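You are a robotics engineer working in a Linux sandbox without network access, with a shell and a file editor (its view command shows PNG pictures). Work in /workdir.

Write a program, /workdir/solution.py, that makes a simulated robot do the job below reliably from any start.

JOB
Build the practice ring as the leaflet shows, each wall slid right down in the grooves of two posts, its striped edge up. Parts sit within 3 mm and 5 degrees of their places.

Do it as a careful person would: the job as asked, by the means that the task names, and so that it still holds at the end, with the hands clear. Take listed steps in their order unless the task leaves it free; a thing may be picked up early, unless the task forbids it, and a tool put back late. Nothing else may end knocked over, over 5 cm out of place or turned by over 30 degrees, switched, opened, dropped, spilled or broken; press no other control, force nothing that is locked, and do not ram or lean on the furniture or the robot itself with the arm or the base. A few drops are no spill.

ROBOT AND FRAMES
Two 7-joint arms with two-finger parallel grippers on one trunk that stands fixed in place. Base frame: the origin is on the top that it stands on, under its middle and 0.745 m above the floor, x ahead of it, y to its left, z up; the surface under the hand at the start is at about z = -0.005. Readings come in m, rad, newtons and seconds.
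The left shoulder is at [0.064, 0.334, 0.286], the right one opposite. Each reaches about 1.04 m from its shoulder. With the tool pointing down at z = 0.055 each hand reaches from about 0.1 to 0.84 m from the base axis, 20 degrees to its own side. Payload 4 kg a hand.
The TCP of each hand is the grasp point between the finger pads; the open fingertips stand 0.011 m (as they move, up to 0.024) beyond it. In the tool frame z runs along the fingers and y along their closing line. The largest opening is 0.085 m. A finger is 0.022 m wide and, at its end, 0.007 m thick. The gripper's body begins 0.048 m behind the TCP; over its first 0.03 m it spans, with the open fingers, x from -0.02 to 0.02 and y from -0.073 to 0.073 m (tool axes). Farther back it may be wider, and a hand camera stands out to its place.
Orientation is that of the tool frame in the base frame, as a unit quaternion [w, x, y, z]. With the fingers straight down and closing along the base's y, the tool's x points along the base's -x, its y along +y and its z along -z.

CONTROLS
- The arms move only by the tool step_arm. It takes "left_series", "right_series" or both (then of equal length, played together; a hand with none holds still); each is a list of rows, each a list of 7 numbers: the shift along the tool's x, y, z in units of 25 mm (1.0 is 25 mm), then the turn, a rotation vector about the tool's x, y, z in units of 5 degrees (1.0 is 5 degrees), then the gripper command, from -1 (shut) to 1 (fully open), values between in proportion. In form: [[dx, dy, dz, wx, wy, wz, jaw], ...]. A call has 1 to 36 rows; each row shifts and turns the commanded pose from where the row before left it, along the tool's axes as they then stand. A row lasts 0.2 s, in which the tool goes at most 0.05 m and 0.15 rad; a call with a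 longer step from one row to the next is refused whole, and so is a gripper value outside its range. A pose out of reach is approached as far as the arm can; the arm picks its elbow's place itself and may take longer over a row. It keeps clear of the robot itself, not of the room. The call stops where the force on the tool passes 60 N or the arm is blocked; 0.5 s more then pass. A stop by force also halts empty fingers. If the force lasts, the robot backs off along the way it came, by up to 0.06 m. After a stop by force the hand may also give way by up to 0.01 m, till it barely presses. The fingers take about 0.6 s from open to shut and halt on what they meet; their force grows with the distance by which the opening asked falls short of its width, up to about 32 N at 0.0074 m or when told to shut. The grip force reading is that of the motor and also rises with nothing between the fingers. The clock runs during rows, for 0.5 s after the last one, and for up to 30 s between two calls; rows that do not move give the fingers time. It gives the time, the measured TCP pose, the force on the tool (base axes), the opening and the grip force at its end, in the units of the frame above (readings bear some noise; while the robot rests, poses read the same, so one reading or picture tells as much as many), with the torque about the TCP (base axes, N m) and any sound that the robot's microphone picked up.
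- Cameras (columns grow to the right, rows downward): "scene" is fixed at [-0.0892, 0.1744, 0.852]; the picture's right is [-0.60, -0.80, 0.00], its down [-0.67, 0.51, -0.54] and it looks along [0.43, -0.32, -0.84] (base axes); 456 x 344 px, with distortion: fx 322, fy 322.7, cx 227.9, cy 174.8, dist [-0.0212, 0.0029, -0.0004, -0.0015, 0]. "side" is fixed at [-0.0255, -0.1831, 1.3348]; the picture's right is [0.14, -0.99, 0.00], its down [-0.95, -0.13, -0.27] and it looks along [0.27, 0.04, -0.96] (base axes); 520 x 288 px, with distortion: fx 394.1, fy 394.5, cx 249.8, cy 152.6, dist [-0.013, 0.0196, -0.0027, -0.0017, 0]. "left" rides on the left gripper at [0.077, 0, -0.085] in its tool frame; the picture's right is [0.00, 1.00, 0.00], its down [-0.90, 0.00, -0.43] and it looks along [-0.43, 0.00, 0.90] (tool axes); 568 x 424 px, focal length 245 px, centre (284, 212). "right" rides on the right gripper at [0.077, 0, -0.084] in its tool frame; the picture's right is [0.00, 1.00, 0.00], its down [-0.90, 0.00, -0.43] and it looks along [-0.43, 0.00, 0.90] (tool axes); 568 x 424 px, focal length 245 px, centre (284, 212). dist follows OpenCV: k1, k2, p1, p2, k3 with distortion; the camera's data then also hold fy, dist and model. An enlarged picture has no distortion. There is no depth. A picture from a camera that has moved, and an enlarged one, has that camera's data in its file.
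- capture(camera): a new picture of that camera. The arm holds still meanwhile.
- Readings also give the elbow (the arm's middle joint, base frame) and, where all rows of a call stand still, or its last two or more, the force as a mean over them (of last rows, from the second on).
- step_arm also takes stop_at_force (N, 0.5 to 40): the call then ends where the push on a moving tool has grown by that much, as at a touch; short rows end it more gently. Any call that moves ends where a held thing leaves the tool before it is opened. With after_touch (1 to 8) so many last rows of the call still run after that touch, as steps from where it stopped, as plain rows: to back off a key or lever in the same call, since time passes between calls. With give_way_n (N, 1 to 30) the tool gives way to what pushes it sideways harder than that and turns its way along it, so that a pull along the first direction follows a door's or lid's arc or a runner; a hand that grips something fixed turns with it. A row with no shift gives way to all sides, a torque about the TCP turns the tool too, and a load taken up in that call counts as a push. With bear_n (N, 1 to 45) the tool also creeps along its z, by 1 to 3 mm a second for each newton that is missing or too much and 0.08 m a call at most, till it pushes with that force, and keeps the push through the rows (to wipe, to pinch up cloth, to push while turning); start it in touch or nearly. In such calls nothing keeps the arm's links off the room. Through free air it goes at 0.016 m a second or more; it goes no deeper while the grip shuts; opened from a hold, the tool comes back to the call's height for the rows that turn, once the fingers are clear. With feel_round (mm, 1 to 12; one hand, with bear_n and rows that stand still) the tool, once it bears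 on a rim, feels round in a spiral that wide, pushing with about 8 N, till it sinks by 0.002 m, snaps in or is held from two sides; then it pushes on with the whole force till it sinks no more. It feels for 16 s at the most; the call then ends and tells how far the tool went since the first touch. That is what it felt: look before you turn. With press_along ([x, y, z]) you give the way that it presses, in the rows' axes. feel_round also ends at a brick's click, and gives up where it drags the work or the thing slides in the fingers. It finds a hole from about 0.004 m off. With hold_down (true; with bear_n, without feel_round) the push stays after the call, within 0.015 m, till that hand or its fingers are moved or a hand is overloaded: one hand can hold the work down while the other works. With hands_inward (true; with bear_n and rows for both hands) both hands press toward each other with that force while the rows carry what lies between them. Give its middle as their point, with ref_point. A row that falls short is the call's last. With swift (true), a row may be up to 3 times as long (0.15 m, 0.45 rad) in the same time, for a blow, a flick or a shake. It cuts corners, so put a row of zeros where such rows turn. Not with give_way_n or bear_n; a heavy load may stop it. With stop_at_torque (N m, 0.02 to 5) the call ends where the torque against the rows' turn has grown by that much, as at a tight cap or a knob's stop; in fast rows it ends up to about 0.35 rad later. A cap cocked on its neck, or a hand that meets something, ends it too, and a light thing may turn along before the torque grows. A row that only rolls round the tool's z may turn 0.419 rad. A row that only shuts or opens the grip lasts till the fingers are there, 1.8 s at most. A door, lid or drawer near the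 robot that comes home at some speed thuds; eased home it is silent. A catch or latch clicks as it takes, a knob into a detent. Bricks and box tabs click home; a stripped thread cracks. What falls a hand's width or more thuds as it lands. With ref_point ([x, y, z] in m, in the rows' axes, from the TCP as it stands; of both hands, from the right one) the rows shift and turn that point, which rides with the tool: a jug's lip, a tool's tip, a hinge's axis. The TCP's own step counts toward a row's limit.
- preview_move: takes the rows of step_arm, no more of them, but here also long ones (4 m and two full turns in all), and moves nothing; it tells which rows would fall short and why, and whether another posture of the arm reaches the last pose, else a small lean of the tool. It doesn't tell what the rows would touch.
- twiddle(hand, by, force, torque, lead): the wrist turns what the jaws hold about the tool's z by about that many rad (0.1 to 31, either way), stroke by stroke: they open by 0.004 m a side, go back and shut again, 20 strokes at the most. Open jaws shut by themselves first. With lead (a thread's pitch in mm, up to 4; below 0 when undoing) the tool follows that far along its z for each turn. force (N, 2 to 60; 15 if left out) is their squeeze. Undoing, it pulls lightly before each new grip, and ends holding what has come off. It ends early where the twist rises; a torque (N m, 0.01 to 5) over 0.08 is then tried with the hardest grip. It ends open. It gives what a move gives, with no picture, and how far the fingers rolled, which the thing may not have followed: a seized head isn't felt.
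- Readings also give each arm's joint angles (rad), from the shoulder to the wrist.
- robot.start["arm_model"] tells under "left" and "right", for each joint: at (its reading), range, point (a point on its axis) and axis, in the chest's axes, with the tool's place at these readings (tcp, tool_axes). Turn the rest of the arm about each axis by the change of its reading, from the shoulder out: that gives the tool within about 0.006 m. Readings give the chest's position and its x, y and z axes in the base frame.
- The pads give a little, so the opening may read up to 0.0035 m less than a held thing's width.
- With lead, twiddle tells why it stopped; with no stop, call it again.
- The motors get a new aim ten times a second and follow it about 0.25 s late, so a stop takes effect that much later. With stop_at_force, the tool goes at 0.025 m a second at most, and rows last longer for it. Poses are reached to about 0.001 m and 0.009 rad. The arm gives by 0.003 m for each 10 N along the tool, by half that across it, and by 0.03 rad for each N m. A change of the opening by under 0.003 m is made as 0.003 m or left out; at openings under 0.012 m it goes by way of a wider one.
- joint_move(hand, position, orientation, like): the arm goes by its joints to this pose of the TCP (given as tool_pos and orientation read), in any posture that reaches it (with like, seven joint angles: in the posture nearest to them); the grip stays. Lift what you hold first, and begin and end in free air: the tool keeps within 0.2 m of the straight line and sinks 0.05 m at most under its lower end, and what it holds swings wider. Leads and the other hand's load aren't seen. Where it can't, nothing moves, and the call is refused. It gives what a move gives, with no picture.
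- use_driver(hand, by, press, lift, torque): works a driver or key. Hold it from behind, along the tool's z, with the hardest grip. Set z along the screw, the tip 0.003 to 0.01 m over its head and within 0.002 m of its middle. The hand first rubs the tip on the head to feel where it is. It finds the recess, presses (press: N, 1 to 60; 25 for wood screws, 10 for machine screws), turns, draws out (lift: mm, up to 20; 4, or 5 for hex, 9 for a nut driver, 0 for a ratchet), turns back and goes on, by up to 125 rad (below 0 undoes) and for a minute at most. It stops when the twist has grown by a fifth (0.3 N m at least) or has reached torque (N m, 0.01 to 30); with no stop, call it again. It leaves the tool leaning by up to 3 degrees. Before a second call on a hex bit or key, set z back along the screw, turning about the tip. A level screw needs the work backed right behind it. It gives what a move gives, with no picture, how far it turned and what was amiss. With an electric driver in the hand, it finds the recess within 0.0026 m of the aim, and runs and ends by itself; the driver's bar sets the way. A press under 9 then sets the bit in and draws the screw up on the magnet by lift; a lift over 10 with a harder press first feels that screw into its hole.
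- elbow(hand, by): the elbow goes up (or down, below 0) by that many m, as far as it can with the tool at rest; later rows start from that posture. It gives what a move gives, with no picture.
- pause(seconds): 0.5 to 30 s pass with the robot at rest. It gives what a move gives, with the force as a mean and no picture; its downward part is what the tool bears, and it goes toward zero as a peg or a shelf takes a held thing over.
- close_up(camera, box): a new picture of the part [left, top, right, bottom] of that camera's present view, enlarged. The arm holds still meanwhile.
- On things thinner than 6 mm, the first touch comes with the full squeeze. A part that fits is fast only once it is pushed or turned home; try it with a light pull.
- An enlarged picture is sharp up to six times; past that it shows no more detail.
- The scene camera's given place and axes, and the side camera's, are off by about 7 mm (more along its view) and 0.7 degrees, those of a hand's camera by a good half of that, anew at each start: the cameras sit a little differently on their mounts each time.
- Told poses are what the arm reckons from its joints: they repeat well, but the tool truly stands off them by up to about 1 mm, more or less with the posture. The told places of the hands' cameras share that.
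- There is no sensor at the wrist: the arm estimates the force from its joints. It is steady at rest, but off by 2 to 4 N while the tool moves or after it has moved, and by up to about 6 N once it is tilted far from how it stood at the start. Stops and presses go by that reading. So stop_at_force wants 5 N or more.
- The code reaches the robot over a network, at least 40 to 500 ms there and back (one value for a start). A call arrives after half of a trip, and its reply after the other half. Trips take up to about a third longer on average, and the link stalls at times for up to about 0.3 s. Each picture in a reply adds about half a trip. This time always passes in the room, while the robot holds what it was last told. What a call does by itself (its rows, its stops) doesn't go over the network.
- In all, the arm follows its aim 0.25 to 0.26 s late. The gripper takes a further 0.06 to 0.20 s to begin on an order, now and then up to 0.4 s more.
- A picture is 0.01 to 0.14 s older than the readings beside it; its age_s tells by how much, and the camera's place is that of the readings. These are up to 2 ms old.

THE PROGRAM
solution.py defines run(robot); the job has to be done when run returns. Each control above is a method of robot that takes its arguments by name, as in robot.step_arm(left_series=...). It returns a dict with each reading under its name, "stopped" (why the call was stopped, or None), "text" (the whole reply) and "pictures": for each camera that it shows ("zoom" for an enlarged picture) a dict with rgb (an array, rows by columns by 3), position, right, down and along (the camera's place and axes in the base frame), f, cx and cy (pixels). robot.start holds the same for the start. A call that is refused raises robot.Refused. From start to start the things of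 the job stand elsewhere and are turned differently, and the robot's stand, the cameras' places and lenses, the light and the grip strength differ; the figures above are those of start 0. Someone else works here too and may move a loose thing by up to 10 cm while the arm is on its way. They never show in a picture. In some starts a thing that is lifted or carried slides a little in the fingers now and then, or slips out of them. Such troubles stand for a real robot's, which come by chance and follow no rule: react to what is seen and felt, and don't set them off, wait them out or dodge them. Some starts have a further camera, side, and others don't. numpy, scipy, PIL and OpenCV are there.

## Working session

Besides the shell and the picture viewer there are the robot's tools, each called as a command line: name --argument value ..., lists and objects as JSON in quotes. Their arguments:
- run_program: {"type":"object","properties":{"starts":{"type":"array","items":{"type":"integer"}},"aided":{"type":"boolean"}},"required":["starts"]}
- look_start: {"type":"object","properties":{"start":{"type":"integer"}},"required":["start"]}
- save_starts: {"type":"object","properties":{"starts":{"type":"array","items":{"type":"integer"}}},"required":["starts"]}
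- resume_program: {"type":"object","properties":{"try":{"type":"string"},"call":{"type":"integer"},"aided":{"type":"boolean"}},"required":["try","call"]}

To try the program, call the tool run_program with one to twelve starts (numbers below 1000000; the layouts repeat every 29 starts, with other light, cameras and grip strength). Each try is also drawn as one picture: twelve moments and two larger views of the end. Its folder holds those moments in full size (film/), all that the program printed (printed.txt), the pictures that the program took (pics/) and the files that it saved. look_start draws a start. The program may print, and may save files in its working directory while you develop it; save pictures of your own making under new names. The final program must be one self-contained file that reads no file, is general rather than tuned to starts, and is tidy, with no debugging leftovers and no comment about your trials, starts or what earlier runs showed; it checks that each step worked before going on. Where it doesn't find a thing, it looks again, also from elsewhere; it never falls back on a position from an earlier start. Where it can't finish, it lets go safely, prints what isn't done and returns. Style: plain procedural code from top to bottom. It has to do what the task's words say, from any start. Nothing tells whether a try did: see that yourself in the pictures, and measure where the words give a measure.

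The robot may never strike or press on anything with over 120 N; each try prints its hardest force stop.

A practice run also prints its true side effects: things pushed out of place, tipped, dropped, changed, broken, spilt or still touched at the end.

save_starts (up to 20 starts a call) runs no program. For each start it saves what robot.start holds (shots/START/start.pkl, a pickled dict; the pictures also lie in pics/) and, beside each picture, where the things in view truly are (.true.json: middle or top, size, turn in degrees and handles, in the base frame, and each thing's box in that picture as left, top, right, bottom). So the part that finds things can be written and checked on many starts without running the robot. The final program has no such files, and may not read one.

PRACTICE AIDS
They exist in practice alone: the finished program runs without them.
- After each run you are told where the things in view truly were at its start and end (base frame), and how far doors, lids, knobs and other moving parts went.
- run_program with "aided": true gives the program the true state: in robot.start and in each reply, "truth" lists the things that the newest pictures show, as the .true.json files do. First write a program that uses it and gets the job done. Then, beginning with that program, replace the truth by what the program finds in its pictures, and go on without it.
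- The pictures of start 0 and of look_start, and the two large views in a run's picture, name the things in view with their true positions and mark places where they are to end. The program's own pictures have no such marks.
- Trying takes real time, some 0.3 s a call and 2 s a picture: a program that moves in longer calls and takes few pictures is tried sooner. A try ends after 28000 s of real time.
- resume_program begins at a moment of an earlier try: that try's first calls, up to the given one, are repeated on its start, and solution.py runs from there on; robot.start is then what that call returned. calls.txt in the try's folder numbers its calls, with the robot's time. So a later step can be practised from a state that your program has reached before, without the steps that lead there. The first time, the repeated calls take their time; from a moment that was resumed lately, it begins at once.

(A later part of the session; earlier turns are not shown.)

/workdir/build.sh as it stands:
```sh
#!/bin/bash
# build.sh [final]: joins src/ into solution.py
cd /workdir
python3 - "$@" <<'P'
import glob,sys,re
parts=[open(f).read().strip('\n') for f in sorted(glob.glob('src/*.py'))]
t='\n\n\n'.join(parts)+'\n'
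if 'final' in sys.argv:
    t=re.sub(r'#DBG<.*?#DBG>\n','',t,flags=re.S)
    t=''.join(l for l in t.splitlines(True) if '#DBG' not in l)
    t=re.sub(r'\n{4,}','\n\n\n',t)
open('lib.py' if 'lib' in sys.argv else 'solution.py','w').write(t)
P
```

View /workdir/runs/020_start59/film.png

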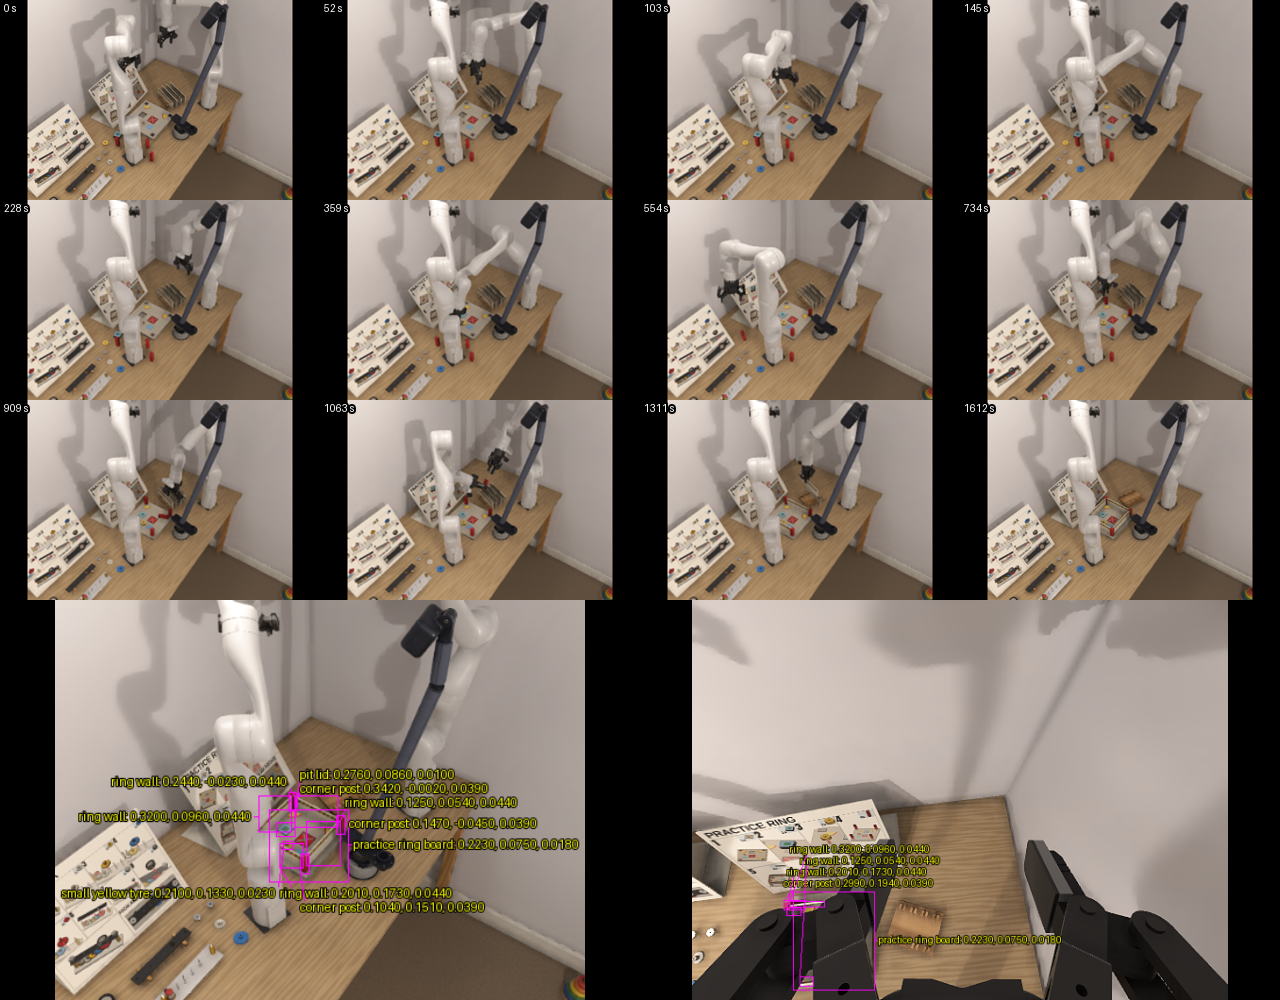

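```bash
cd /workdir && cat src/60* src/70*
```

```text
# ---------------------------------------------------------------- choosing poses and ways

@functools.cache
def hand_points(opening):
    """Points on the fingers, the camera and the wrist, in the tool frame."""
    points = [box_points(middle, half, 0.55 * half[0] + MM) for middle, half in finger_boxes(opening)]
    points.append(box_points(*CAMERA_BOX, 0.02))
    angles = np.arange(0, 360, 20) * DEG
    for back in np.arange(0.078, 0.36, 0.025):
        radius = 0.06 if 0.14 < back < 0.2 else 0.047
        points.append(np.column_stack([radius * np.cos(angles), radius * np.sin(angles), 0 * angles - back]))
    return np.vstack(points)


def carried_points(job, hand):
    """Points on the hand and on what it holds, in the tool frame."""
    held = job["held"][hand]
    if not held:
        return hand_points(job["opening"][hand])
    return np.vstack([hand_points(held["width"]), apply(held["in hand"], box_points(0, HALF[held["kind"]], 0.008))])


def arm_cost(job, hand, pose):
    """How close the arm's links come to the mast and the room's walls."""
    wrist = wrist_offset(hand, pose)
    elbow = elbow_offset(wrist)
    links = SHOULDER[hand] + np.vstack([np.linspace(0.5 * elbow, elbow, 6), np.linspace(elbow, wrist, 9)])
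    mast = box_distance(robot_boxes()[:3], links)
    return np.inf if mast < 0.065 else 3 * ramp(-mast, -0.13, -0.06) + 50 * max(0, 0.1 - clutter_distance(job, links + 0.06 * UP))


def reach_cost(job, hand, pose):
    """How near the pose lies to the arm's limits; infinite beyond them."""
    wrist = wrist_offset(hand, pose)
    span, (bend, roll) = norm(wrist), abs(posture(hand, pose)[5:]) / DEG
    if not 0.245 < span < 0.722 or norm(wrist[:2]) < 0.1 or wrist[0] < -0.14 or roll > 168 or bend > 113:
        return np.inf
    return (ramp(-span, -0.29, -0.245) + ramp(span, 0.66, 0.722) + 0.3 * span + 2 * ramp(-wrist[0], 0, 0.14)
            + ramp(bend, 95, 113) + ramp(-bend, -20, 0) + ramp(roll, 135, 168) + arm_cost(job, hand, pose))


def crowding(job, points, skip=()):
    """How close the points come to anything; infinite where they would touch."""
    hands = [box for part in without(job["parts"], skip) for hand in holders(job, part)
             for box in hand_boxes(job["aim"][hand], part["width"])]
    things, robot = box_distance(kit_boxes(job, skip) + hands, points), box_distance(robot_boxes(), points)
    if min(things, robot) < 1.5 * MM or box_distance(floor_boxes(job), points) < 0.3 * MM:
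        return np.inf
    clutter = clutter_distance(job, points)
    return (2 * ramp(-things, -0.009, 0) ** 2 + 3 * ramp(-robot, -0.04, 0) ** 2
            + 2 * ramp(-clutter, -0.02, 0) + 60 * max(0, -clutter))


def raised(job, pose, points, extra=0.0):
    """The pose lifted until all the points pass over the kit."""
    return shift(z=max(0, table_height(job) + TRAVEL_HEIGHT + extra - apply(pose, points)[:, 2].min())) @ pose


def find_way(job, hand, goal):
    """Stages (pose, joints) from over the hand's place to over the goal, clear of things, or None."""
    start, held = job["aim"][hand], job["held"][hand]
    points = carried_points(job, hand)[::3]
    stops = [None] if job["board"] is None else [None, job["board"][:2, 3], SHOULDER[hand][:2] * 0.4 + [0.22, 0]]
    best, least = None, 12
    for extra, stop in itertools.product((0, 0.07, 0.2), stops):
        first, last = raised(job, start, points, extra), raised(job, goal, points, extra)
        marks = [posture(hand, first), posture(hand, last)]
        is_there = int(np.allclose(first, start, atol=0.01))
        if is_there:
            marks[0] = job["reading"][hand + "_joint angles"] * JOINT_SENSE[hand]
        if stop is not None:
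            turning = posture(hand, tool_down((*stop, min(first[2, 3], last[2, 3], 0.4)), 0))
            marks[1:1] = [np.r_[turning[:6], mark[6]] for mark in marks]
        path = marks[:1]
        for before, after in zip(marks, marks[1:]):
            count = 1 + int(np.max(abs(after - before) / [0.7, 0.45, 0.7, 0.45, 0.45, 0.45, 1.2]))
            path += list(np.linspace(before, after, 4 * count + 1)[1:])
        poses = [first] + [raised(job, tool_at(hand, joints), points, extra) for joints in path[1:-1]] + [last]
        costs = [crowding(job, apply(pose, points), [held]) + arm_cost(job, hand, pose) for pose in poses[is_there:]]
        cost = max(costs) + np.mean(costs) + 8 * extra + 0.4 * (stop is not None)
        if cost < least and all(0.24 < norm(wrist_offset(hand, pose)) < 0.73 for pose in poses[is_there:]):
            best, least = list(zip(poses, path))[::4], cost
        if least < 0.4:
            break
    return best


def travel(job, hand, goal):
    """Takes the hand to the goal, with the other one parked. Tells whether it got there."""
    way = find_way(job, hand, goal)
    if way is None:
        log(job, "no way", hand, goal[:3, 3], posture(hand, goal))  #DBG
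        return False
    if job["busy"] not in (None, hand) and not job["held"][job["busy"]]:
        park(job, job["busy"])
    job["busy"] = hand
    if not follow(job, hand, glide(job["aim"][hand], way[0][0], 0.03)):
        return False
    for pose, joints in way[1:]:
        start = job["aim"][hand]
        if not swing(job, hand, pose, joints):
            if norm(job["reading"][hand + "_wrist_force"]) > 10:
                follow(job, hand, glide(job["aim"][hand], start, 0.015)[:3])
            return False
    above = job["aim"][hand]
    tight = clutter_distance(job, apply(goal, carried_points(job, hand))) < 0.015
    if follow(job, hand, glide(above, goal, 0.03), rest=1, **({"stop_at_force": 9} if tight else {})):
        return True
    follow(job, hand, glide(job["aim"][hand], above, 0.03))
    return False


def rise(job, hand):
    """Takes the hand high over the table, drawing it in where the arm is stretched."""
    high = raised(job, job["aim"][hand], carried_points(job, hand), 0.27)
    wrist = wrist_offset(hand, high)
    excess = max(0, norm(wrist[:2]) - np.sqrt(max(0.7 ** 2 - wrist[2] ** 2, 0.04)))
    follow(job, hand, glide(job["aim"][hand], shift(*-excess * unit(wrist[:2])) @ high, 0.015), stop_at_force=20)


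def park(job, hand):
    if not travel(job, hand, job["park"][hand]):
        rise(job, hand)
        travel(job, hand, job["park"][hand])
    job["busy"] = None


# ---------------------------------------------------------------- choosing grips and places

def tip_places(kind, pitch):
    """Where the fingertips may end on a part at this pitch: along, up and what speaks against it."""
    slant, side = abs(np.sin(pitch)), np.sign(pitch)
    if kind == "post":
        standing = [(-0.016 * np.sin(pitch), 0.02 - 0.016 * np.cos(pitch), 0)]
        lying = [(-side * (0.008 - 0.011 * np.cos(pitch)), up, 0.2 + 20 * abs(up - 0.006)) for up in (0.006, 0.024, -0.022)]
        return standing * int(abs(pitch) < 50 * DEG) + lying * int(abs(pitch) > 40 * DEG)
    if abs(pitch) > 50 * DEG:
        return [] if kind == "wall" else [(0, 0, 0)]
    if kind == "wall":
        return [(along, up + 0.024 * slant, 30 * abs(along + 0.012) + 150 * (up - 0.002))
                for along in (-0.012, -0.04, 0.03, -0.07, 0.07) for up in (0.002, 0.017)[:1 + int(slant < 0.1)]]
    return [(0, (-0.005 if kind == "tyre" else -0.003) + 0.011 * slant, 0)]


def edge_grips():
    """Ways to hold a lying wall from edge to edge: the fingertips' pose, the width and a cost."""
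    found = []
    for along, roll, depth, pitch in itertools.product(np.arange(-0.075, 0.08, 0.025), np.arange(-32, 33, 8) * DEG,
                                                       (0.002, 0.0034, 0.009), np.array([0, -12, 12, -30, 30]) * DEG):
        if depth > 0.011 * abs(np.sin(pitch)):
            tips = turn(x=np.pi / 2 + roll) @ tool_down((along, 0, 0.002 - depth - HALF["wall"][2] * abs(np.sin(roll))), 0, pitch)
            width = 2 * HALF["wall"][1:] @ [abs(np.sin(roll)), np.cos(roll)]
            found.append((tips, width, 20 * abs(abs(along) - 0.04) + 5 * abs(roll) + 2 * abs(pitch) + 0.004 / depth))
    return found


@functools.cache
def grips(kind):
    """Ways to hold a part: the tool's pose in its frame, the width held and a cost."""
    found = edge_grips() if kind == "wall" else []
    for pitch in np.array([0, -12, 12, -24, 24, -36, 36, -48, 48, -60, 60, -90, 90]) * DEG:
        found += [(tool_down((along, 0, up), 0, pitch), 2 * HALF[kind][1], cost) for along, up, cost in tip_places(kind, pitch)]
    if kind == "post":
        for lean, up in ((0, -0.006), (-15, -0.005), (15, -0.005), (-30, -0.003), (30, -0.003), (-45, -0.001), (45, -0.001)):
            found.append((turn(x=np.pi / 2) @ tool_down((0, 0, up), 0, lean * DEG), 2 * HALF[kind][2], 1))
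    spins = [turn(x=flip) @ frame(yaw=yaw * DEG) for flip in (0, np.pi) for yaw in range(0, 360, {"tyre": 30, "wall": 180}.get(kind, 90))]
    return [{"pose": spin @ tips @ shift(z=-fingertip(width)), "width": width, "cost": cost}
            for spin in spins for tips, width, cost in found]


def gape(width):
    """The opening with which the fingers pass round a part."""
    return min(width + 0.013, FULL_OPENING)


def hold_cost(job, hand, tool, width, part, known):
    """What speaks against coming down to this tool pose and leaving it again."""
    if tool[2, 2] > -np.cos(62 * DEG):
        return np.inf
    beside = part["real"] and bool(holders(job, part) or norm(part["pose"][:3, 3] - tool[:3, 3]) < 0.14)
    opening = gape(width) if width else 0
    key = (hand, width, beside and id(part), *(tool.round(4) + 0.0).ravel())
    if key not in known:
        cost = ((np.pi - tilt_of(tool)) / (30 * DEG)) ** 2 + reach_cost(job, hand, tool)
        if cost < np.inf:
            around = apply(tool, np.vstack([hand_points(opening), hand_points(width)[::2]]))
            leaving = [around[::3] + up * UP - back * tool[:3, 2]
                       for up, back in ((0.04, 0), (0.1, 0), (0, BACK_OFF), (0.06, BACK_OFF))]
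            cost += crowding(job, np.vstack([around] + leaving), [part] * int(beside))
            cost += 0.1 * reach_cost(job, hand, shift(z=0.07) @ tool)
            cost += 4 * sum(hand == other and norm(to_vector(inv(pose) @ tool) / np.repeat([0.02, 0.3], 3)) < 1
                            for other, pose in job["failed"])
        known[key] = cost if cost < 11 else np.inf
    return known[key]


def free_places(job, part, places):
    """The places on which no other loose part lies."""
    loose = [(other["pose"], HALF[other["kind"]], 0) for other in job["parts"] if not other["seated"] and other is not part]
    points = box_points(0, HALF[part["kind"]], 0.01)
    return [place for place in places if box_distance(loose, apply(job["board"] @ place["pose"], points)) > 2 * MM]


def placings(job, hand, part, grip, places, known, so_far=0.0):
    """Plans that bring the part, held in this way, to one of the places."""
    found = []
    for place, spin in itertools.product(places, range(0, 360, SAME_TURN[part["kind"]])):
        goal = place["pose"] @ frame(yaw=spin * DEG)
        tool = job["board"] @ shift(z=place["let go"]) @ goal @ grip["pose"]
        cost = so_far + hold_cost(job, hand, tool, grip["width"], part, known)
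        cost += 0.1 * (hand != job["busy"]) + (place["entry"] > 0) * ((np.pi - tilt_of(tool)) / (36 * DEG)) ** 4
        if cost < np.inf:
            found.append({"cost": cost, "hand": hand, "part": part, "grip": grip, "place": place, "goal": goal, "tool": tool})
    return found


def pickings(job, parts, known):
    """Plans that only pick up one of the parts."""
    found = []
    for part, hand in itertools.product(parts, sorted(job["calibrated"])):
        for grip in grips(part["kind"]):
            cost = grip["cost"] + hold_cost(job, hand, part["pose"] @ grip["pose"], grip["width"], part, known)
            if cost < np.inf:
                found.append({"cost": cost, "hand": hand, "part": part, "grip": grip, "place": None})
    return found


def plans(job, parts, places, known):
    """Plans that bring one of the parts to one of the places in one grip."""
    free = {id(part): free_places(job, part, places) for part in parts}
    return [plan for first in pickings(job, parts, known)
            for plan in placings(job, first["hand"], first["part"], first["grip"], free[id(first["part"])], known, first["cost"])]


def cheapest(options):
    return min(options, key=lambda plan: plan["cost"], default={"cost": NO_PLAN})


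def new_place(name, kind, pose, entry=0.0, let_go=0.0):
    """A place in the board's frame. Coming from above, the part meets its seat entry metres
    before it is home, and the fingers open let_go metres before."""
    return {"name": name, "kind": kind, "pose": pose, "entry": entry, "let go": let_go, "part": None}


def ring_places():
    """Where the parts belong, in the leaflet's order."""
    places = [new_place("the lid", "lid", frame((*PIT, HALF["lid"][2] - HOLE_DEPTH)), HOLE_DEPTH, 0.01),
              new_place("the tyre", "tyre", frame((*PEG, HALF["tyre"][2])), PEG_HEIGHT)]
    for k, corner in enumerate(SOCKETS):
        places.append(new_place(f"post {k + 1}", "post", frame((*corner, HALF["post"][2] - HOLE_DEPTH), k * np.pi / 2), HOLE_DEPTH))
    for k in range(4):
        pose = frame(yaw=k * np.pi / 2) @ shift(0, SOCKETS[0][1], HALF["wall"][2])
        places.append(new_place(f"wall {k + 1}", "wall", pose, 2 * HALF["post"][2] - HOLE_DEPTH))
    return places


def rest_places(job, kind):
    """Places where a part can be stood upright, to be gripped anew."""
    if kind == "wall":
        return [new_place(None, kind, inv(job["board"]) @ slot, 0.015) for slot in job["holder"]]
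    spots = np.array([(0.065, -0.01, 0.03), (0.03, -0.085, 0.03), (-0.055, 0.055, 0.03), (0.05, 0.04, 0.03)])
    x, y, _ = max(spots, key=lambda spot: min(0.039, box_distance(kit_boxes(job), apply(job["board"], [spot]))))
    return [new_place(None, kind, frame((x, y, HALF[kind][2]), yaw * DEG)) for yaw in range(0, 360 if kind == "post" else 90, 45)]


def choose(job, parts, places):
    """The next move: a part to its place or, where that is awkward, to a rest or to the other hand."""
    if not parts:
        return None
    known, kind = {}, parts[0]["kind"]
    options = plans(job, parts, places, known)
    best = [[cheapest(plan for plan in options if plan["part"] is part and plan["place"] is place) for place in places]
            for part in parts]
    plan = cheapest(best[row][column] for row, column in zip(*linear_sum_assignment([[plan["cost"] for plan in row] for row in best])))
    if plan["cost"] > 3.5:
        onward = {}
        for first in plans(job, parts, rest_places(job, kind), known):
            rest = first["place"]
            if id(rest) not in onward:
                resting = {"kind": kind, "pose": job["board"] @ rest["pose"], "real": False}
                onward[id(rest)] = cheapest(plans(job, [resting], places, known))["cost"]
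            options.append(dict(first, cost=first["cost"] + 1.5 + onward[id(rest)]))
        plan = cheapest(options)
    if plan["cost"] > 12:
        for first in sorted(pickings(job, parts, known), key=lambda first: first["cost"])[:6]:
            onward = plan_hand_over(job, first["hand"], first["part"], first["grip"], places, known)
            plan = cheapest([plan, dict(first, cost=first["cost"] + 3 + onward["cost"])])
    return plan if plan["cost"] < NO_PLAN else None


def meeting_pose(job, part, tools):
    """The best pose in the air for a part at which both hands are, given their poses in its frame."""
    across = unit(tools["right"][:3, 2] - tools["left"][:3, 2])
    axis = np.cross(across, [0, 1, 0]) + 1e-9 * UP
    lined_up = turn(*unit(axis) * np.arctan2(norm(axis), across[1]))
    points = np.vstack([apply(tool, hand_points(0.06)[::4]) for tool in tools.values()] + [box_corners(HALF[part["kind"]])])
    options = []
    for x, y, extra, roll in itertools.product((0.28, 0.36, 0.44), (-0.12, 0, 0.12), (0.02, 0.12), range(0, 360, 20)):
        pose = raised(job, shift(x, y) @ turn(y=roll * DEG) @ lined_up, points, extra)
        cost = 5 * extra + sum(reach_cost(job, hand, pose @ tool @ shift(z=back)) / 2 + (pose @ tool)[2, 2] + 1
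                               for hand, tool in tools.items() for back in (0, -0.08))
        if cost < np.inf:
            options.append({"cost": cost + crowding(job, apply(pose, points), [part]), "pose": pose})
    return cheapest(options)


def takings(job, giver, part, held_by, places, known, hand_back):
    """Plans for the other hand to take the part from the giver's grip and place it or hand it back."""
    taker, found = HANDS[giver == "left"], []
    boxes = hand_boxes(held_by["pose"], held_by["width"]) + hand_boxes(held_by["pose"], gape(held_by["width"]))
    width = 2 * HALF[part["kind"]][1]
    points = hand_points(gape(width))
    if (taker, id(part)) not in known:
        free = free_places(job, part, places) if taker in job["calibrated"] else []
        known[taker, id(part)] = [(grip, cheapest(placings(job, taker, part, grip, free, known)))
                                  for grip in grips(part["kind"]) if grip["width"] == width]
    for grip, plan in known[taker, id(part)]:
        gap = box_distance(boxes, apply(grip["pose"], points)) if hand_back or plan["cost"] < NO_PLAN else 0
        if gap > 0.005:
            if hand_back and plan["cost"] > 8:
                back = cheapest(takings(job, taker, part, grip, places, known, False))
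                plan = cheapest([plan, {"cost": back["cost"] + 6, "hand": taker, "part": part, "grip": grip, "place": None}])
            found.append(dict(plan, cost=plan["cost"] + grip["cost"] + 2 * ramp(-gap, -0.02, -0.005)))
    return found


def plan_hand_over(job, giver, part, held_by, places, known):
    """The best of the takings, with the pose at which the hands meet."""
    best = cheapest([])
    for plan in sorted(takings(job, giver, part, held_by, places, known, True), key=lambda plan: plan["cost"])[:40]:
        if plan["cost"] + 2.5 < best["cost"]:
            meeting = meeting_pose(job, part, {giver: held_by["pose"], plan["hand"]: plan["grip"]["pose"]})
            best = cheapest([best, dict(plan, cost=plan["cost"] + meeting["cost"], meeting=meeting.get("pose"))])
    return best
# ---------------------------------------------------------------- looking around

def look_at(job, target, distance, hands=None, sight=-UP, earlier=()):
    """Brings a hand's camera over the target, looking about along sight and not as the earlier
    views did. Returns that hand."""
    options, used = [], [unit(target - view["pose"][:3, 3]) for view in earlier]
    points = hand_points(FULL_OPENING)[::3]
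    for hand, yaw, pitch, slant, further in itertools.product(sorted(hands or job["calibrated"]), range(0, 360, 30),
                                                              (-35, -15, 5, 25, 45), (-0.42, -0.05), (0, 0.1, 0.2)):
        pose = tool_down((0, 0, 0), yaw * DEG, pitch * DEG)
        line = pose[:3, :3] @ unit([slant, 0, 1])
        pose = raised(job, shift(*target - (distance + further) * line - apply(pose, CAMERA_PLACE)) @ pose, points)
        cost = reach_cost(job, hand, pose) + 3 * norm(line - sight) + 0.4 * abs(pitch * DEG) + 10 * further
        cost += sum(5 * ramp(-norm(line - other), -0.35, 0) for other in used)
        if cost < 8 and box_distance(robot_boxes(), np.linspace(target, apply(pose, CAMERA_PLACE), 12)[1:]) > 0:
            cost += 4 * crowding(job, apply(pose, points))
            cost += 0.1 * norm(to_vector(inv(job["aim"][hand]) @ pose)[3:]) if hand == job["busy"] else 1
            options.append((cost, hand, pose))
    for cost, hand, pose in sorted(options, key=lambda option: option[0])[:6]:
        job["opening"][hand] = FULL_OPENING
        if cost < 8 and travel(job, hand, pose):
            return hand
    return None


def find_board(job, view, lean=0.01):
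    """The board's pose from a search of the whole view, or None."""
    guess = spot_board(view, table_height(job) + BOARD_THICK)
    if job["board"] is not None:
        # The print looks much alike after a quarter turn, so the nearest one counts.
        turned = yaw_of(inv(job["board"]) @ guess)
        guess = guess @ frame(yaw=wrap(turned, np.pi / 2) - turned)
    return fit_board(view, guess, rough=True, lean=lean)


def set_board(job, board):
    """Notes the board's pose. What sits in it goes along."""
    for part in job["parts"]:
        if part["seated"]:
            part["pose"] = board @ inv(job["board"]) @ part["pose"]
    job["board"] = board


def refit_board(job, hand):
    """Measures the board from where the hand stands. Tells whether it was seen."""
    view = look(job, hand)
    view["open"] *= 1 - silhouette(view, [apply(pose, box_corners(half)) for pose, half, _ in kit_boxes(job)], 0.012)
    board = fit_board(view, job["board"])
    if board is None:
        board = fit_board(view, job["board"], rough=True)
    if board is None:
        board = find_board(job, view)
    log(job, "board", job_debug["board share"], None if board is None else mmdeg(inv(job["board"]) @ board))  #DBG
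    if board is not None:
        set_board(job, board)
    return board is not None


def calibrate(job, hand):
    """Looks at the board from several sides to learn how the camera sits. Returns the views."""
    middle = job["board"][:3, 3]
    outward = middle - SHOULDER[hand]
    views, boards = [], []
    for roll, pitch, distance, aside in ((-130, 0, 0.30, 0), (-65, 20, 0.34, 0.04), (0, 5, 0.42, 0),
                                         (65, -10, 0.28, -0.04), (130, 12, 0.32, 0)):
        pose = tool_down((0, 0, 0), np.arctan2(outward[1], outward[0]) + np.pi + roll * DEG, pitch * DEG)
        pose[:3, 3] = middle - apply(pose, CAMERA_PLACE + [0, aside, 0] + distance * unit([-0.17, 0, 1]))
        if reach_cost(job, hand, pose) < np.inf and travel(job, hand, pose):
            view = look(job, hand)
            board = fit_board(view, job["board"], rough=True, lean=0.03)
            if board is None:
                board = find_board(job, view, lean=0.03)
            if board is not None:
                views.append(view)
                boards.append(board)
    if len(views) < 3:
        return []
    error, board, worst = calibrate_on_board(views, boards)
    log(job, "calibrated", hand, len(views), worst, mmdeg(error), mmdeg(board))  #DBG
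    if worst > 8:
        return []
    job["calibrated"].add(hand)
    job["camera error"][hand] = error
    for view in views:
        view["pose"] = view["told"] @ error
    set_board(job, best_quarter_turn(views, board))
    job["cast"][hand] = colour_cast(views, job["board"])
    for view in views:
        view["hues"] -= job["cast"][hand]
    return views


def zoom_on(job, hand, part, margin=8):
    """An enlarged picture of the part, with what stands before it masked out."""
    view = look_closely(job, hand, solid_of(part), margin)
    eye = view["pose"][:3, 3]
    nearer = [solid_of(other) for other in job["parts"] if other is not part and other["kind"] in ("post", "wall")
              and norm((other["pose"][:3, 3] - eye)[:2]) < norm((part["pose"][:3, 3] - eye)[:2])]
    if part["kind"] != "wall":
        view["open"] *= 1 - silhouette(view, nearer, 0.004)
    return view


def stands_upright(part):
    return part["pose"][2, 2] > 0.995


def settle(kind, views, pose):
    """Of the poses with the same outline, the one that fits the part's markings, and whether it is clear."""
    if kind == "post":
        return orient_post(views, pose)
    options = (pose, pose @ turn(x=np.pi))
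    if kind == "lid":
        def green(option):
            top = apply(option, HALF[kind][2] * UP)
            return sum(float(sample(colour_mask(view, "green"), pixels(view, [top]))[0]) - 0.4
                       for view in views if unit(view["pose"][:3, 3] - top) @ option[:3, 2] > 0.25)
        return max(options, key=green), True
    if kind == "wall":
        striped = [option for option in options[:1 + (len(views) > 2)] if any(shows_stripes(view, option) for view in views)]
        return (striped + [pose])[0], bool(striped)
    pose = max(options, key=lambda option: option[2, 2])
    return pose @ frame(yaw=np.arctan2(pose[2, 1], pose[2, 0]) * (pose[2, 2] < 0.995)), True


def note_slot(job, pose):
    """Takes the pose of a wall that stands in the holder as that of one of its four slots."""
    others = [slot for slot in job["holder"] if norm((slot - pose)[:2, 3]) > 0.02]
    lifted = pose[2, 3] - HALF["wall"][2] - table_height(job)
    if len(others) < 4 and pose[2, 2] > 0.995 and abs(lifted - HOLDER_FLOOR) < 4 * MM:
        job["holder"] = others + [pose]


def fit_resting(views, part, upright):
    """The pose of a resting part and the share of its edges that the views bear out."""
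    kind = part["kind"]
    if kind == "wall":
        guesses = [part["pose"] @ shift(x=along * MM) for along in (0, -9, 9, -18, 18, -27, 27)]
    else:
        guesses = [part["pose"] @ frame(yaw=yaw * DEG) for yaw in range(0, 90, 18)]
    if kind == "lid" and not upright:
        guesses = [settle(kind, views, guess)[0] for guess in guesses]
    slack = resting_slack(part["pose"]) if upright else np.repeat([5 * MM, 0.2], 3)
    if len(views) > 1:
        guesses, slack[:3] = [shift(z=up * MM) @ guess for up in (0, -9, 9) for guess in guesses], 5 * MM
    return max((fit_part(views, kind, guess, 6 * MM, slack) for guess in guesses), key=lambda fit: fit[1])


def inspect(job, part):
    """Measures a resting part from close by. Tells whether it is there and is what it seemed."""
    kind, views, wide, hands = part["kind"], [], [], None
    x, y = part["pose"][:2, 1 if kind == "wall" else 2]
    found, sure, upright = None, False, not part.pop("tumbled", False) and stands_upright(part)
    for sight in [-UP, *unit(0.68 * apply(frame(yaw=np.arctan2(y, x)), SIDES) - UP)]:
        hand = look_at(job, part["pose"][:3, 3], 0.26 if kind == "wall" else 0.21, hands, sight, views)
        if hand is None:
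            continue
        hands = [hand]
        views.append(zoom_on(job, hand, part, 20))
        wide.append(look(job, hand))
        update_map(job, wide[-1:])
        if upright or len(views) > 1:
            pose, share = fit_resting(views, part, upright)
            log(job, "inspect", kind, hand, len(views), share, mmdeg(pose))  #DBG
            found, sure = settle(kind, views, pose) if share > (0.75 if len(views) == 1 else 0.6) else (None, False)
            if (sure or share < 0.35) and (upright or len(views) > 2):
                break
    if not (sure or kind == "post" and found is not None):
        return False
    part.update(pose=found, sure=sure, measured=True, real=True)
    if kind == "wall":
        note_slot(job, found)
    update_map(job, wide)
    return True


def parts_of(job, kind):
    return [part for part in job["parts"] if part["kind"] == kind]


def lacking(job, kind):
    return sum(place["kind"] == kind for place in job["places"]) - sum(part["measured"] for part in parts_of(job, kind))


def note_part(job, kind, pose, tumbled=False):
    """Adds a part that may be there, unless one is known at that place."""
    if box_distance([(part["pose"], HALF[kind], 0) for part in parts_of(job, kind)], pose[None, :3, 3]) > 6 * MM:
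        job["parts"].append({"kind": kind, "pose": pose, "tumbled": tumbled, "real": False, "measured": False, "seated": False})
        log(job, "noted", kind, mmdeg(pose))  #DBG


def note_upright(job, views, kind, low, high):
    for pose in spot_walls(job, views, low, high) if kind == "wall" else spot_parts(job, views, kind, low, high):
        note_part(job, kind, pose)


def inspect_noted(job, kind):
    """Measures the parts that need it and drops those that aren't there."""
    for part in parts_of(job, kind):
        if not (part["measured"] or lacking(job, kind) and inspect(job, part)):
            forget(job, part)


def survey(job, spot):
    """Wide views of a spot on the table from several sides."""
    views, hands = [], None
    for sight in SIGHTS:
        hand = look_at(job, np.r_[spot, table_height(job)], 0.38, hands, sight, views)
        if hand:
            hands = [hand]
            views.append(look(job, hand))
    return views


def gather(job, kind):
    """Searches, further and further out, until all parts of this kind are found and measured."""
    inspect_noted(job, kind)
    start = job["last seen"].get(kind, job["board"][:2, 3])
    spots = start + ground_grid((-0.44, -0.44), (0.45, 0.45), 0.22, 0).reshape(-1, 3)[:, :2]
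    for spot in spots[np.argsort(norm(spots - start, axis=1))]:
        if not lacking(job, kind):
            break
        if spot[0] < -0.05 or clutter_distance(job, np.array([[*spot, 0.2]])) < -0.04:
            continue
        views = survey(job, spot)
        if len(views) < 2:
            continue
        note_upright(job, views, kind, spot - 0.3, spot + 0.3)
        update_map(job, views)
        inspect_noted(job, kind)
        if not lacking(job, kind):
            break
        fallen = spot_fallen_walls(job, views, spot) if kind == "wall" else spot_fallen(job, views, kind, spot)
        for pose in fallen[:4 + lacking(job, kind)]:
            log(job, "fallen", kind, job_debug["scores"])  #DBG
            note_part(job, kind, pose, tumbled=True)
            inspect_noted(job, kind)
        update_map(job, views)
    return not lacking(job, kind)
```

```bash
cd /workdir && cp -r src src_v3 && cat h2.py && ./build.sh lib && (cat lib.py; echo 'SEED, DROPS = 5, {"lid": (1, 0.8), "tyre": (1, 0.8), "post": (2, 0.5), "wall": (2, 0.4)}'; cat h2.py) > solution.py && python3 -c "import solution"
```

```text
# ---- test harness: opens the fingers at a random point of some carries
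_swing, _find_way, _has = swing, find_way, has_slipped
HARNESS = {"left": None, "count": {}, "rng": None}

def find_way(job, hand, goal):
    way, part = _find_way(job, hand, goal), job["held"][hand]
    HARNESS["left"] = None
    if way and part:
        HARNESS["rng"] = HARNESS["rng"] or np.random.default_rng(int(job["robot"].start["pictures"]["left"]["rgb"].sum()) + SEED)
        n, p = DROPS.get(part["kind"], (0, 0))
        if HARNESS["count"].get(part["kind"], 0) < n and HARNESS["rng"].random() < p and goal[2, 3] < 0.2 and part["came from"][2, 2] > 0.99:
            HARNESS["left"] = HARNESS["rng"].uniform(0, len(way) - 1)
    return way

def swing(job, hand, pose, joints):
    part = job["held"][hand]
    if part and HARNESS["left"] is not None:
        if HARNESS["left"] < 1:
            rest = glide(job["aim"][hand], pose, 0.01)
            follow(job, hand, rest[:int(HARNESS["left"] * len(rest))])
            HARNESS["left"] = None
            HARNESS["count"][part["kind"]] = HARNESS["count"].get(part["kind"], 0) + 1
            set_opening(job, hand, part["width"] + 0.008); set_opening(job, hand, 0)
            import pickle
            pickle.dump({k: v for k, v in job.items() if k not in ("robot", "room")}, open("drop%d.pkl" % job["calls"][0], "wb"))
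            return False
        HARNESS["left"] -= 1
    return _swing(job, hand, pose, joints)
```

run_program --starts '[92,93,95,97,99,101]'

```text
start 92: the program ran to its end; ended at 1453 s after 673 calls; force stops 0; side effects: none; picture: runs/021_start92/film.png
truly, at the start (base frame, m): practice ring board middle [0.44, -0.444, 0.013], turned -135.0 degrees; corner post middle [0.233, -0.395, 0.03], turned -31.0 degrees; ring wall middle [0.566, -0.613, 0.033], turned 19.0 degrees; corner post middle [0.223, -0.332, 0.03], turned 130.0 degrees; ring wall middle [0.577, -0.647, 0.033], turned 19.0 degrees; corner post middle [0.338, -0.27, 0.03], turned -27.0 degrees; ring wall middle [0.589, -0.681, 0.033], turned 19.0 degrees; corner post middle [0.282, -0.256, 0.03], turned -31.0 degrees; ring wall middle [0.601, -0.715, 0.033], turned 19.0 degrees; pit lid middle [0.439, -0.19, 0.001], turned -50.0 degrees; small yellow tyre middle [0.458, -0.075, 0.0], turned 15.0 degrees; steel thumb nut middle [0.352, -0.071, 0.0], turned 128.0 degrees; steel thumb nut middle [0.318, -0.027, 0.0], turned 128.0 degrees; white gear middle [0.282, -0.087, 0.001], turned -52.0 degrees; leaflet middle [0.381, 0.206, 0.125], turned -52.0 degrees; blue gear middle [0.219, -0.136, 0.001], turned -12.0 degrees
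truly, at the end (base frame, m): 
Not in place: the lid, the tyre, post 1, post 2, post 3, post 4, wall 1, wall 2, wall 3, wall 4

start 93: the program ran to its end; ended at 1955 s after 1123 calls; force stops 0; side effects: none; picture: runs/021_start93/film.png
truly, at the start (base frame, m): practice ring board middle [0.406, -0.451, 0.015], turned 123.0 degrees; corner post middle [0.277, -0.345, 0.032], turned -54.0 degrees; ring wall middle [0.552, -0.597, 0.035], turned 0.0 degrees; corner post middle [0.349, -0.231, 0.032], turned -150.0 degrees; ring wall middle [0.552, -0.633, 0.035], turned 0.0 degrees; corner post middle [0.449, -0.24, 0.032], turned 62.0 degrees; ring wall middle [0.552, -0.669, 0.035], turned 0.0 degrees; corner post middle [0.268, -0.153, 0.032], turned -107.0 degrees; ring wall middle [0.552, -0.705, 0.035], turned 0.0 degrees; pit lid middle [0.404, -0.194, 0.003], turned -107.0 degrees; small yellow tyre middle [0.334, -0.297, 0.002], turned -96.0 degrees; leaflet middle [0.625, -0.218, 0.128], turned -70.0 degrees; wall holder middle [0.552, -0.651, 0.008], turned -90.0 degrees; steel thumb nut middle [0.347, -0.057, 0.002], turned 120.0 degrees; leaflet middle [0.414, 0.214, 0.128], turned -60.0 degrees; steel thumb nut middle [0.319, -0.009, 0.002], turned 120.0 degrees
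truly, at the end (base frame, m): practice ring board middle [0.406, -0.451, 0.015], turned 123.0 degrees; corner post middle [0.268, -0.422, 0.036], turned -58.0 degrees; ring wall middle [0.322, -0.505, 0.041], turned -57.0 degrees; corner post middle [0.545, -0.482, 0.036], turned 123.0 degrees; ring wall middle [0.491, -0.397, 0.041], turned -57.0 degrees; corner post middle [0.376, -0.589, 0.036], turned 33.0 degrees; ring wall middle [0.352, -0.368, 0.041], turned 33.0 degrees; corner post middle [0.437, -0.313, 0.036], turned -148.0 degrees; ring wall middle [0.461, -0.535, 0.041], turned -147.0 degrees; pit lid middle [0.36, -0.481, 0.007], turned 33.0 degrees; small yellow tyre middle [0.439, -0.502, 0.02], turned 167.0 degrees
The ring is built.

start 95: the program ran to its end; ended at 1151 s after 627 calls; force stops 0; side effects: none; picture: runs/021_start95/film.png
truly, at the start (base frame, m): practice ring board middle [0.517, -0.448, 0.018], turned -153.0 degrees; corner post middle [0.215, -0.35, 0.035], turned -153.0 degrees; ring wall middle [0.551, -0.678, 0.038], turned 48.0 degrees; corner post middle [0.284, -0.385, 0.035], turned -87.0 degrees; ring wall middle [0.578, -0.702, 0.038], turned 48.0 degrees; corner post middle [0.42, -0.279, 0.035], turned -143.0 degrees; ring wall middle [0.605, -0.726, 0.038], turned 48.0 degrees; corner post middle [0.368, -0.274, 0.035], turned -157.0 degrees; ring wall middle [0.631, -0.751, 0.038], turned 48.0 degrees; pit lid middle [0.451, -0.208, 0.006], turned 97.0 degrees; small yellow tyre middle [0.316, -0.25, 0.005], turned -170.0 degrees; steel thumb nut middle [0.368, -0.115, 0.005], turned 121.0 degrees; steel thumb nut middle [0.339, -0.068, 0.005], turned 121.0 degrees; wall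 holder middle [0.591, -0.714, 0.011], turned -42.0 degrees; leaflet middle [0.429, 0.157, 0.13], turned -59.0 degrees; leaflet middle [0.728, -0.298, 0.13], turned -56.0 degrees
truly, at the end (base frame, m): practice ring board middle [0.517, -0.448, 0.018], turned -153.0 degrees; corner post middle [0.215, -0.35, 0.035], turned -153.0 degrees; ring wall middle [0.551, -0.678, 0.038], turned 48.0 degrees; corner post middle [0.284, -0.385, 0.035], turned -87.0 degrees; ring wall middle [0.578, -0.702, 0.038], turned 48.0 degrees; corner post middle [0.42, -0.279, 0.035], turned -143.0 degrees; ring wall middle [0.605, -0.726, 0.038], turned 48.0 degrees; corner post middle [0.368, -0.274, 0.035], turned -157.0 degrees; ring wall middle [0.631, -0.751, 0.038], turned 48.0 degrees; pit lid middle [0.555, -0.59, 0.016], turned 23.0 degrees; small yellow tyre middle [0.316, -0.25, 0.005], turned -170.0 degrees
Not in place: the lid, the tyre, post 1, post 2, post 3, post 4, wall 1, wall 2, wall 3, wall 4

start 97: the program ran to its end; ended at 2080 s after 1078 calls; force stops 0; side effects: none; picture: runs/021_start97/film.png
truly, at the start (base frame, m): practice ring board middle [0.302, 0.021, 0.015], turned -91.0 degrees; corner post middle [0.13, 0.082, 0.032], turned -170.0 degrees; ring wall middle [0.27, -0.166, 0.035], turned -15.0 degrees; corner post middle [0.095, 0.2, 0.032], turned 27.0 degrees; ring wall middle [0.261, -0.201, 0.035], turned -15.0 degrees; corner post middle [0.261, 0.189, 0.032], turned 141.0 degrees; ring wall middle [0.251, -0.236, 0.035], turned -15.0 degrees; corner post middle [0.215, 0.238, 0.032], turned -21.0 degrees; ring wall middle [0.242, -0.27, 0.035], turned -15.0 degrees; pit lid middle [0.412, 0.236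, 0.003], turned -84.0 degrees; small yellow tyre middle [0.286, 0.299, 0.002], turned 49.0 degrees; leaflet middle [0.589, 0.109, 0.127], turned -91.0 degrees; steel thumb nut middle [0.387, 0.378, 0.002], turned 88.0 degrees
truly, at the end (base frame, m): practice ring board middle [0.302, 0.021, 0.015], turned -91.0 degrees; corner post middle [0.4, -0.081, 0.036], turned 89.0 degrees; ring wall middle [0.3, -0.079, 0.041], turned 179.0 degrees; corner post middle [0.203, 0.122, 0.036], turned -91.0 degrees; ring wall middle [0.401, 0.021, 0.041], turned 89.0 degrees; corner post middle [0.2, -0.077, 0.036], turned -1.0 degrees; ring wall middle [0.303, 0.121, 0.041], turned 180.0 degrees; corner post middle [0.403, 0.12, 0.036], turned 179.0 degrees; ring wall middle [0.202, 0.023, 0.041], turned -91.0 degrees; pit lid middle [0.357, 0.02, 0.007], turned 89.0 degrees; small yellow tyre middle [0.303, 0.081, 0.02], turned -73.0 degrees
The ring is built.

start 99: the program ran to its end; ended at 4022 s after 2002 calls; force stops 0; side effects: none; picture: runs/021_start99/film.png
truly, at the start (base frame, m): practice ring board middle [0.266, -0.051, 0.015], turned -98.0 degrees; corner post middle [0.146, 0.153, 0.032], turned 27.0 degrees; ring wall middle [0.256, -0.233, 0.035], turned -11.0 degrees; corner post middle [0.109, 0.251, 0.032], turned 139.0 degrees; ring wall middle [0.249, -0.268, 0.035], turned -11.0 degrees; corner post middle [0.338, 0.122, 0.032], turned 58.0 degrees; ring wall middle [0.242, -0.303, 0.035], turned -11.0 degrees; corner post middle [0.294, 0.195, 0.032], turned 164.0 degrees; ring wall middle [0.235, -0.339, 0.035], turned -11.0 degrees; pit lid middle [0.429, 0.13, 0.003], turned 69.0 degrees; small yellow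 tyre middle [0.352, 0.226, 0.002], turned 94.0 degrees; leaflet middle [0.53, -0.071, 0.127], turned -102.0 degrees; wall holder middle [0.246, -0.286, 0.008], turned -101.0 degrees; steel thumb nut middle [0.418, 0.282, 0.002], turned 76.0 degrees
truly, at the end (base frame, m): practice ring board middle [0.228, -0.133, 0.015], turned -79.0 degrees; corner post middle [0.111, -0.053, 0.036], turned -79.0 degrees; ring wall middle [0.247, -0.231, 0.041], turned 11.0 degrees; corner post middle [0.308, -0.016, 0.036], turned -169.0 degrees; ring wall middle [0.21, -0.034, 0.041], turned -169.0 degrees; corner post middle [0.148, -0.249, 0.036], turned 11.0 degrees; ring wall middle [0.327, -0.113, 0.041], turned 101.0 degrees; corner post middle [0.345, -0.213, 0.036], turned 101.0 degrees; ring wall middle [0.13, -0.151, 0.041], turned 101.0 degrees; pit lid middle [0.282, -0.123, 0.007], turned 11.0 degrees; small yellow tyre middle [0.217, -0.074, 0.02], turned 14.0 degrees
The ring is built.

start 101: the program ran to its end; ended at 1425 s after 803 calls; force stops 0; side effects: none; picture: runs/021_start101/film.png
truly, at the start (base frame, m): practice ring board middle [0.243, -0.007, 0.017], turned 83.0 degrees; corner post middle [0.247, 0.199, 0.034], turned 14.0 degrees; ring wall middle [0.296, -0.209, 0.037], turned 15.0 degrees; corner post middle [0.32, 0.175, 0.034], turned 144.0 degrees; ring wall middle [0.306, -0.244, 0.037], turned 15.0 degrees; corner post middle [0.195, 0.203, 0.034], turned -70.0 degrees; ring wall middle [0.315, -0.279, 0.037], turned 15.0 degrees; corner post middle [0.403, 0.223, 0.034], turned 39.0 degrees; ring wall middle [0.324, -0.314, 0.037], turned 15.0 degrees; pit lid middle [0.443, 0.141, 0.005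], turned 143.0 degrees; small yellow tyre middle [0.51, 0.256, 0.004], turned -1.0 degrees; leaflet middle [0.592, -0.034, 0.13], turned -92.0 degrees; wall holder middle [0.31, -0.261, 0.01], turned -75.0 degrees; steel thumb nut middle [0.395, 0.35, 0.004], turned 87.0 degrees
truly, at the end (base frame, m): practice ring board middle [0.243, -0.007, 0.017], turned 83.0 degrees; corner post middle [0.329, -0.119, 0.038], turned 83.0 degrees; ring wall middle [0.229, -0.106, 0.043], turned -7.0 degrees; corner post middle [0.355, 0.079, 0.038], turned 173.0 degrees; ring wall middle [0.256, 0.092, 0.043], turned -8.0 degrees; corner post middle [0.157, 0.105, 0.038], turned -97.0 degrees; ring wall middle [0.144, 0.007, 0.043], turned 82.0 degrees; corner post middle [0.131, -0.093, 0.038], turned -8.0 degrees; ring wall middle [0.342, -0.02, 0.043], turned 82.0 degrees; pit lid middle [0.189, 0.0, 0.009], turned 83.0 degrees; small yellow tyre middle [0.235, -0.066, 0.022], turned 81.0 degrees
The ring is built.
```

```bash
cd /workdir && python3 rs.py 021 22 | cut -c1-170
```

```text
== 92 e tyre, post 1, post 2, post 3, post 4, wall 1, wall 2, wall 3, wall 4 | plans 1 calls 510
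   131 LOST lid [0.467 -0.273 0.107]
== 93 The ring is built. | plans 25 calls 1117
   249 LOST tyre [0.35 -0.315 0.108]
   355 LOST post [0.395 -0.403 0.137]
   406 PLAN post None right 9.709 [408 -483.5 24.17 77.39 -61.82 72.22] [17 0 -11 -0 -120 -0]
   453 LOST post [0.419 -0.342 0.138]
   514 PLAN post None right 9.306 [443.5 -255.6 5.36 -15.15 -89.01 -12.07] [17 -0 35 -156 0 90]
   727 LOST wall [0.515 -0.585 0.131]
   772 PLAN wall None pass right 12.715 [547.6 -562.2 20.65 47.87 88.54 92.49] [25 11 0 90 -0 -0]
   782 PLAN pass None left 8.217 [360 -120 174.5 131.8 -28.59 -42.36]
   805 PLAN pass wall 1 right 3.372 [280 -120 318 62.53 46.72 -69.45]
   806 refused left [0.312 -0.086 0.399] [-0.661 -0.026 0 1.997 -1.04 0.711 2.481] it found no way there; nothing moved
   807 preview 7 left hand would fall short: row 3, 4, 5, 6, 7 (row 3: joint 7 at its end (1 is at the shoulder); short by 0.004 m and 0.07 rad; another posture of the ar
   812 short left None [3.04 4.62 7.61 0 -0.16 0.03]
   881 PLAN wall None pass right 12.167 [343.1 -88.82 8.72 89.85 -33.91 -40.23] [-50 11 -0 -0 127 -127]
   892 PLAN pass None left 8.222 [360 0 291.8 121.8 9.74 59.13]
   912 PLAN pass wall 1 right 3.631 [280 -120 319.5 59.25 -61.86 75.84]
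   922 sight wall 0.548 [-0.57 0.48 0.74 -0.01 -0.02 0.01]
   928 sight wall 0.000 [-0 -0 0 -0 -0 -0]
   967 LOST wall [0.542 -0.678 0.13]
   1013 PLAN wall None pass right 14.881 [524.4 -744.5 10.75 -12.26 -150 89.56] [75 -10 -3 0 108 144]
   1023 PLAN pass None left 7.419 [360 -120 181.9 -35.62 132.4 -39.23]
   1046 PLAN pass wall 4 right 2.918 [280 -120 219.1 51 61.86 -81.61]
   1062 sight wall 0.438 [0.03 -0.11 -0.01 0 0 -0.03]
== 95 e tyre, post 1, post 2, post 3, post 4, wall 1, wall 2, wall 3, wall 4 | plans 1 calls 622
   127 LOST lid [0.538 -0.489 0.18]
== 97 The ring is built. | plans 17 calls 1074
   171 LOST lid [0.4 0.137 0.11]
   236 LOST lid [0.303 0.021 0.107]
   329 LOST tyre [0.3 0.255 0.109]
   500 LOST post [0.118 0.184 0.139]
   551 PLAN post None right 7.675 [219.9 199.1 5.33 -117.9 -17.06 -117.7] [17 -0 17 -156 0 90]
   716 LOST wall [0.302 -0.106 0.13]
   756 DROP drag wall left 0.885 [-0.045 0 0] [297.4 -110 16.3 -0.1 66.94 165.9]
   764 short left None [-3.1 -1.09 -8.59 -0.14 -0.34 -0.07]
   834 DROP drag wall right 0.380 [0.045 0 0] [258.1 -116.2 8.49 -62.5 0.25 -0.84]
   867 DROP drag wall right 0.224 [0.045 0 0] [286.6 -119.6 8.09 -64.22 0.46 -0.95]
   893 DROP drag wall right 0.238 [0.045 0 0] [316.5 -121.8 7.88 -65.59 0.49 -0.84]
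   969 PLAN wall None pass left 9.061 [392.6 -123.7 7.27 0.93 97.92 150.3] [-50 10 3 0 144 -108]
   990 PLAN pass wall 3 right 1.793 [360 0 168.3 37.3 -19.28 -4.1]
== 99 The ring is built. | plans 31 calls 1998
   195 LOST lid [0.339 0.032 0.11]
   372 held 0.800 [-0.34 0.06 -3.17 0.11 -0.01 -0.04]
   377 LOST post [0.243 0.121 0.137]
   422 PLAN post None pass right 5.864 [173.2 173.7 5.25 16.14 -116.8 -116.7] [-0 15 -24 69 -69 69]
   435 PLAN pass post 1 left 2.189 [280 0 155 -28.74 -65.15 -157]
   454 held 0.810 [0.02 -0.83 -1.06 0.7 -0.09 -0.1]
   478 PLAN post None right 5.199 [108 251.6 32.05 -0.01 0 138.8] [-3 0 26 0 156 0]
   503 LOST post [0.24 -0.096 0.137]
   579 PLAN post None left 9.011 [221.9 -22.52 22.7 14.34 121.6 122.1] [0 17 -11 91 -91 52]
   631 held 0.810 [-0.91 -0.05 -1.51 0.11 -0.08 0.02]
   637 held 0.880 [0.96 -0.04 1.46 0.11 -0.11 0.02]
   665 LOST wall [0.301 -0.067 0.137]
   718 PLAN wall None pass right 8.050 [274.3 -40.81 25.95 38.15 -73 -109.5] [-75 13 2 0 136 -118]
   737 PLAN pass wall 4 left 2.222 [360 120 274.2 -29.18 59.67 159.8]
   778 misfit wall 4 0.109 [-0.12 -0 -5.31 0 0.54 -0]
   784 misfit wall 4 0.090 [0.81 0.03 11.15 0 -0.12 -0]
   791 misfit wall 4 0.085 [-0.28 -0 0.3 0 0.02 -0]
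   889 LOST wall [0.254 -0.196 0.128]
   1234 sight wall 0.525 [-1.66 -0.11 -0.12 0 -0.02 0.02]
   1251 misfit wall 1 0.090 [-0.39 -0 -2 0 -3.33 -0]
   1260 misfit wall 1 0.109 [0.59 -0.01 3.26 0 -0.81 -0]
   1265 misfit wall 1 0.090 [0.66 -0 6.77 -0 0.88 0]
== 101 The ring is built. | plans 15 calls 796
   168 LOST lid [0.27 0.054 0.112]
   287 LOST post [0.323 0.166 0.14]
   399 held 0.960 [-0.14 0.83 -1.02 -0.64 -0.15 0.03]
   406 LOST post [0.314 0.019 0.145]
   449 PLAN post None right 8.857 [259.1 74.63 25.39 -23.16 -87.71 -23.08] [16 0 -7 -0 -132 -0]
   466 refused right [0.362 0.006 0.139] [0.61 0.573 0.006 2.296 -1.091 -0.371 0.017] it found no way there; nothing moved
   468 refused right [0.329 -0.004 0.134] [0.387 0.525 0 2.463 -1.189 -0.773 0.193] it found no way there; nothing moved
   577 LOST wall [0.364 -0.144 0.134]
   726 sight wall 0.000 [0 -0 0 0 0 0]
```

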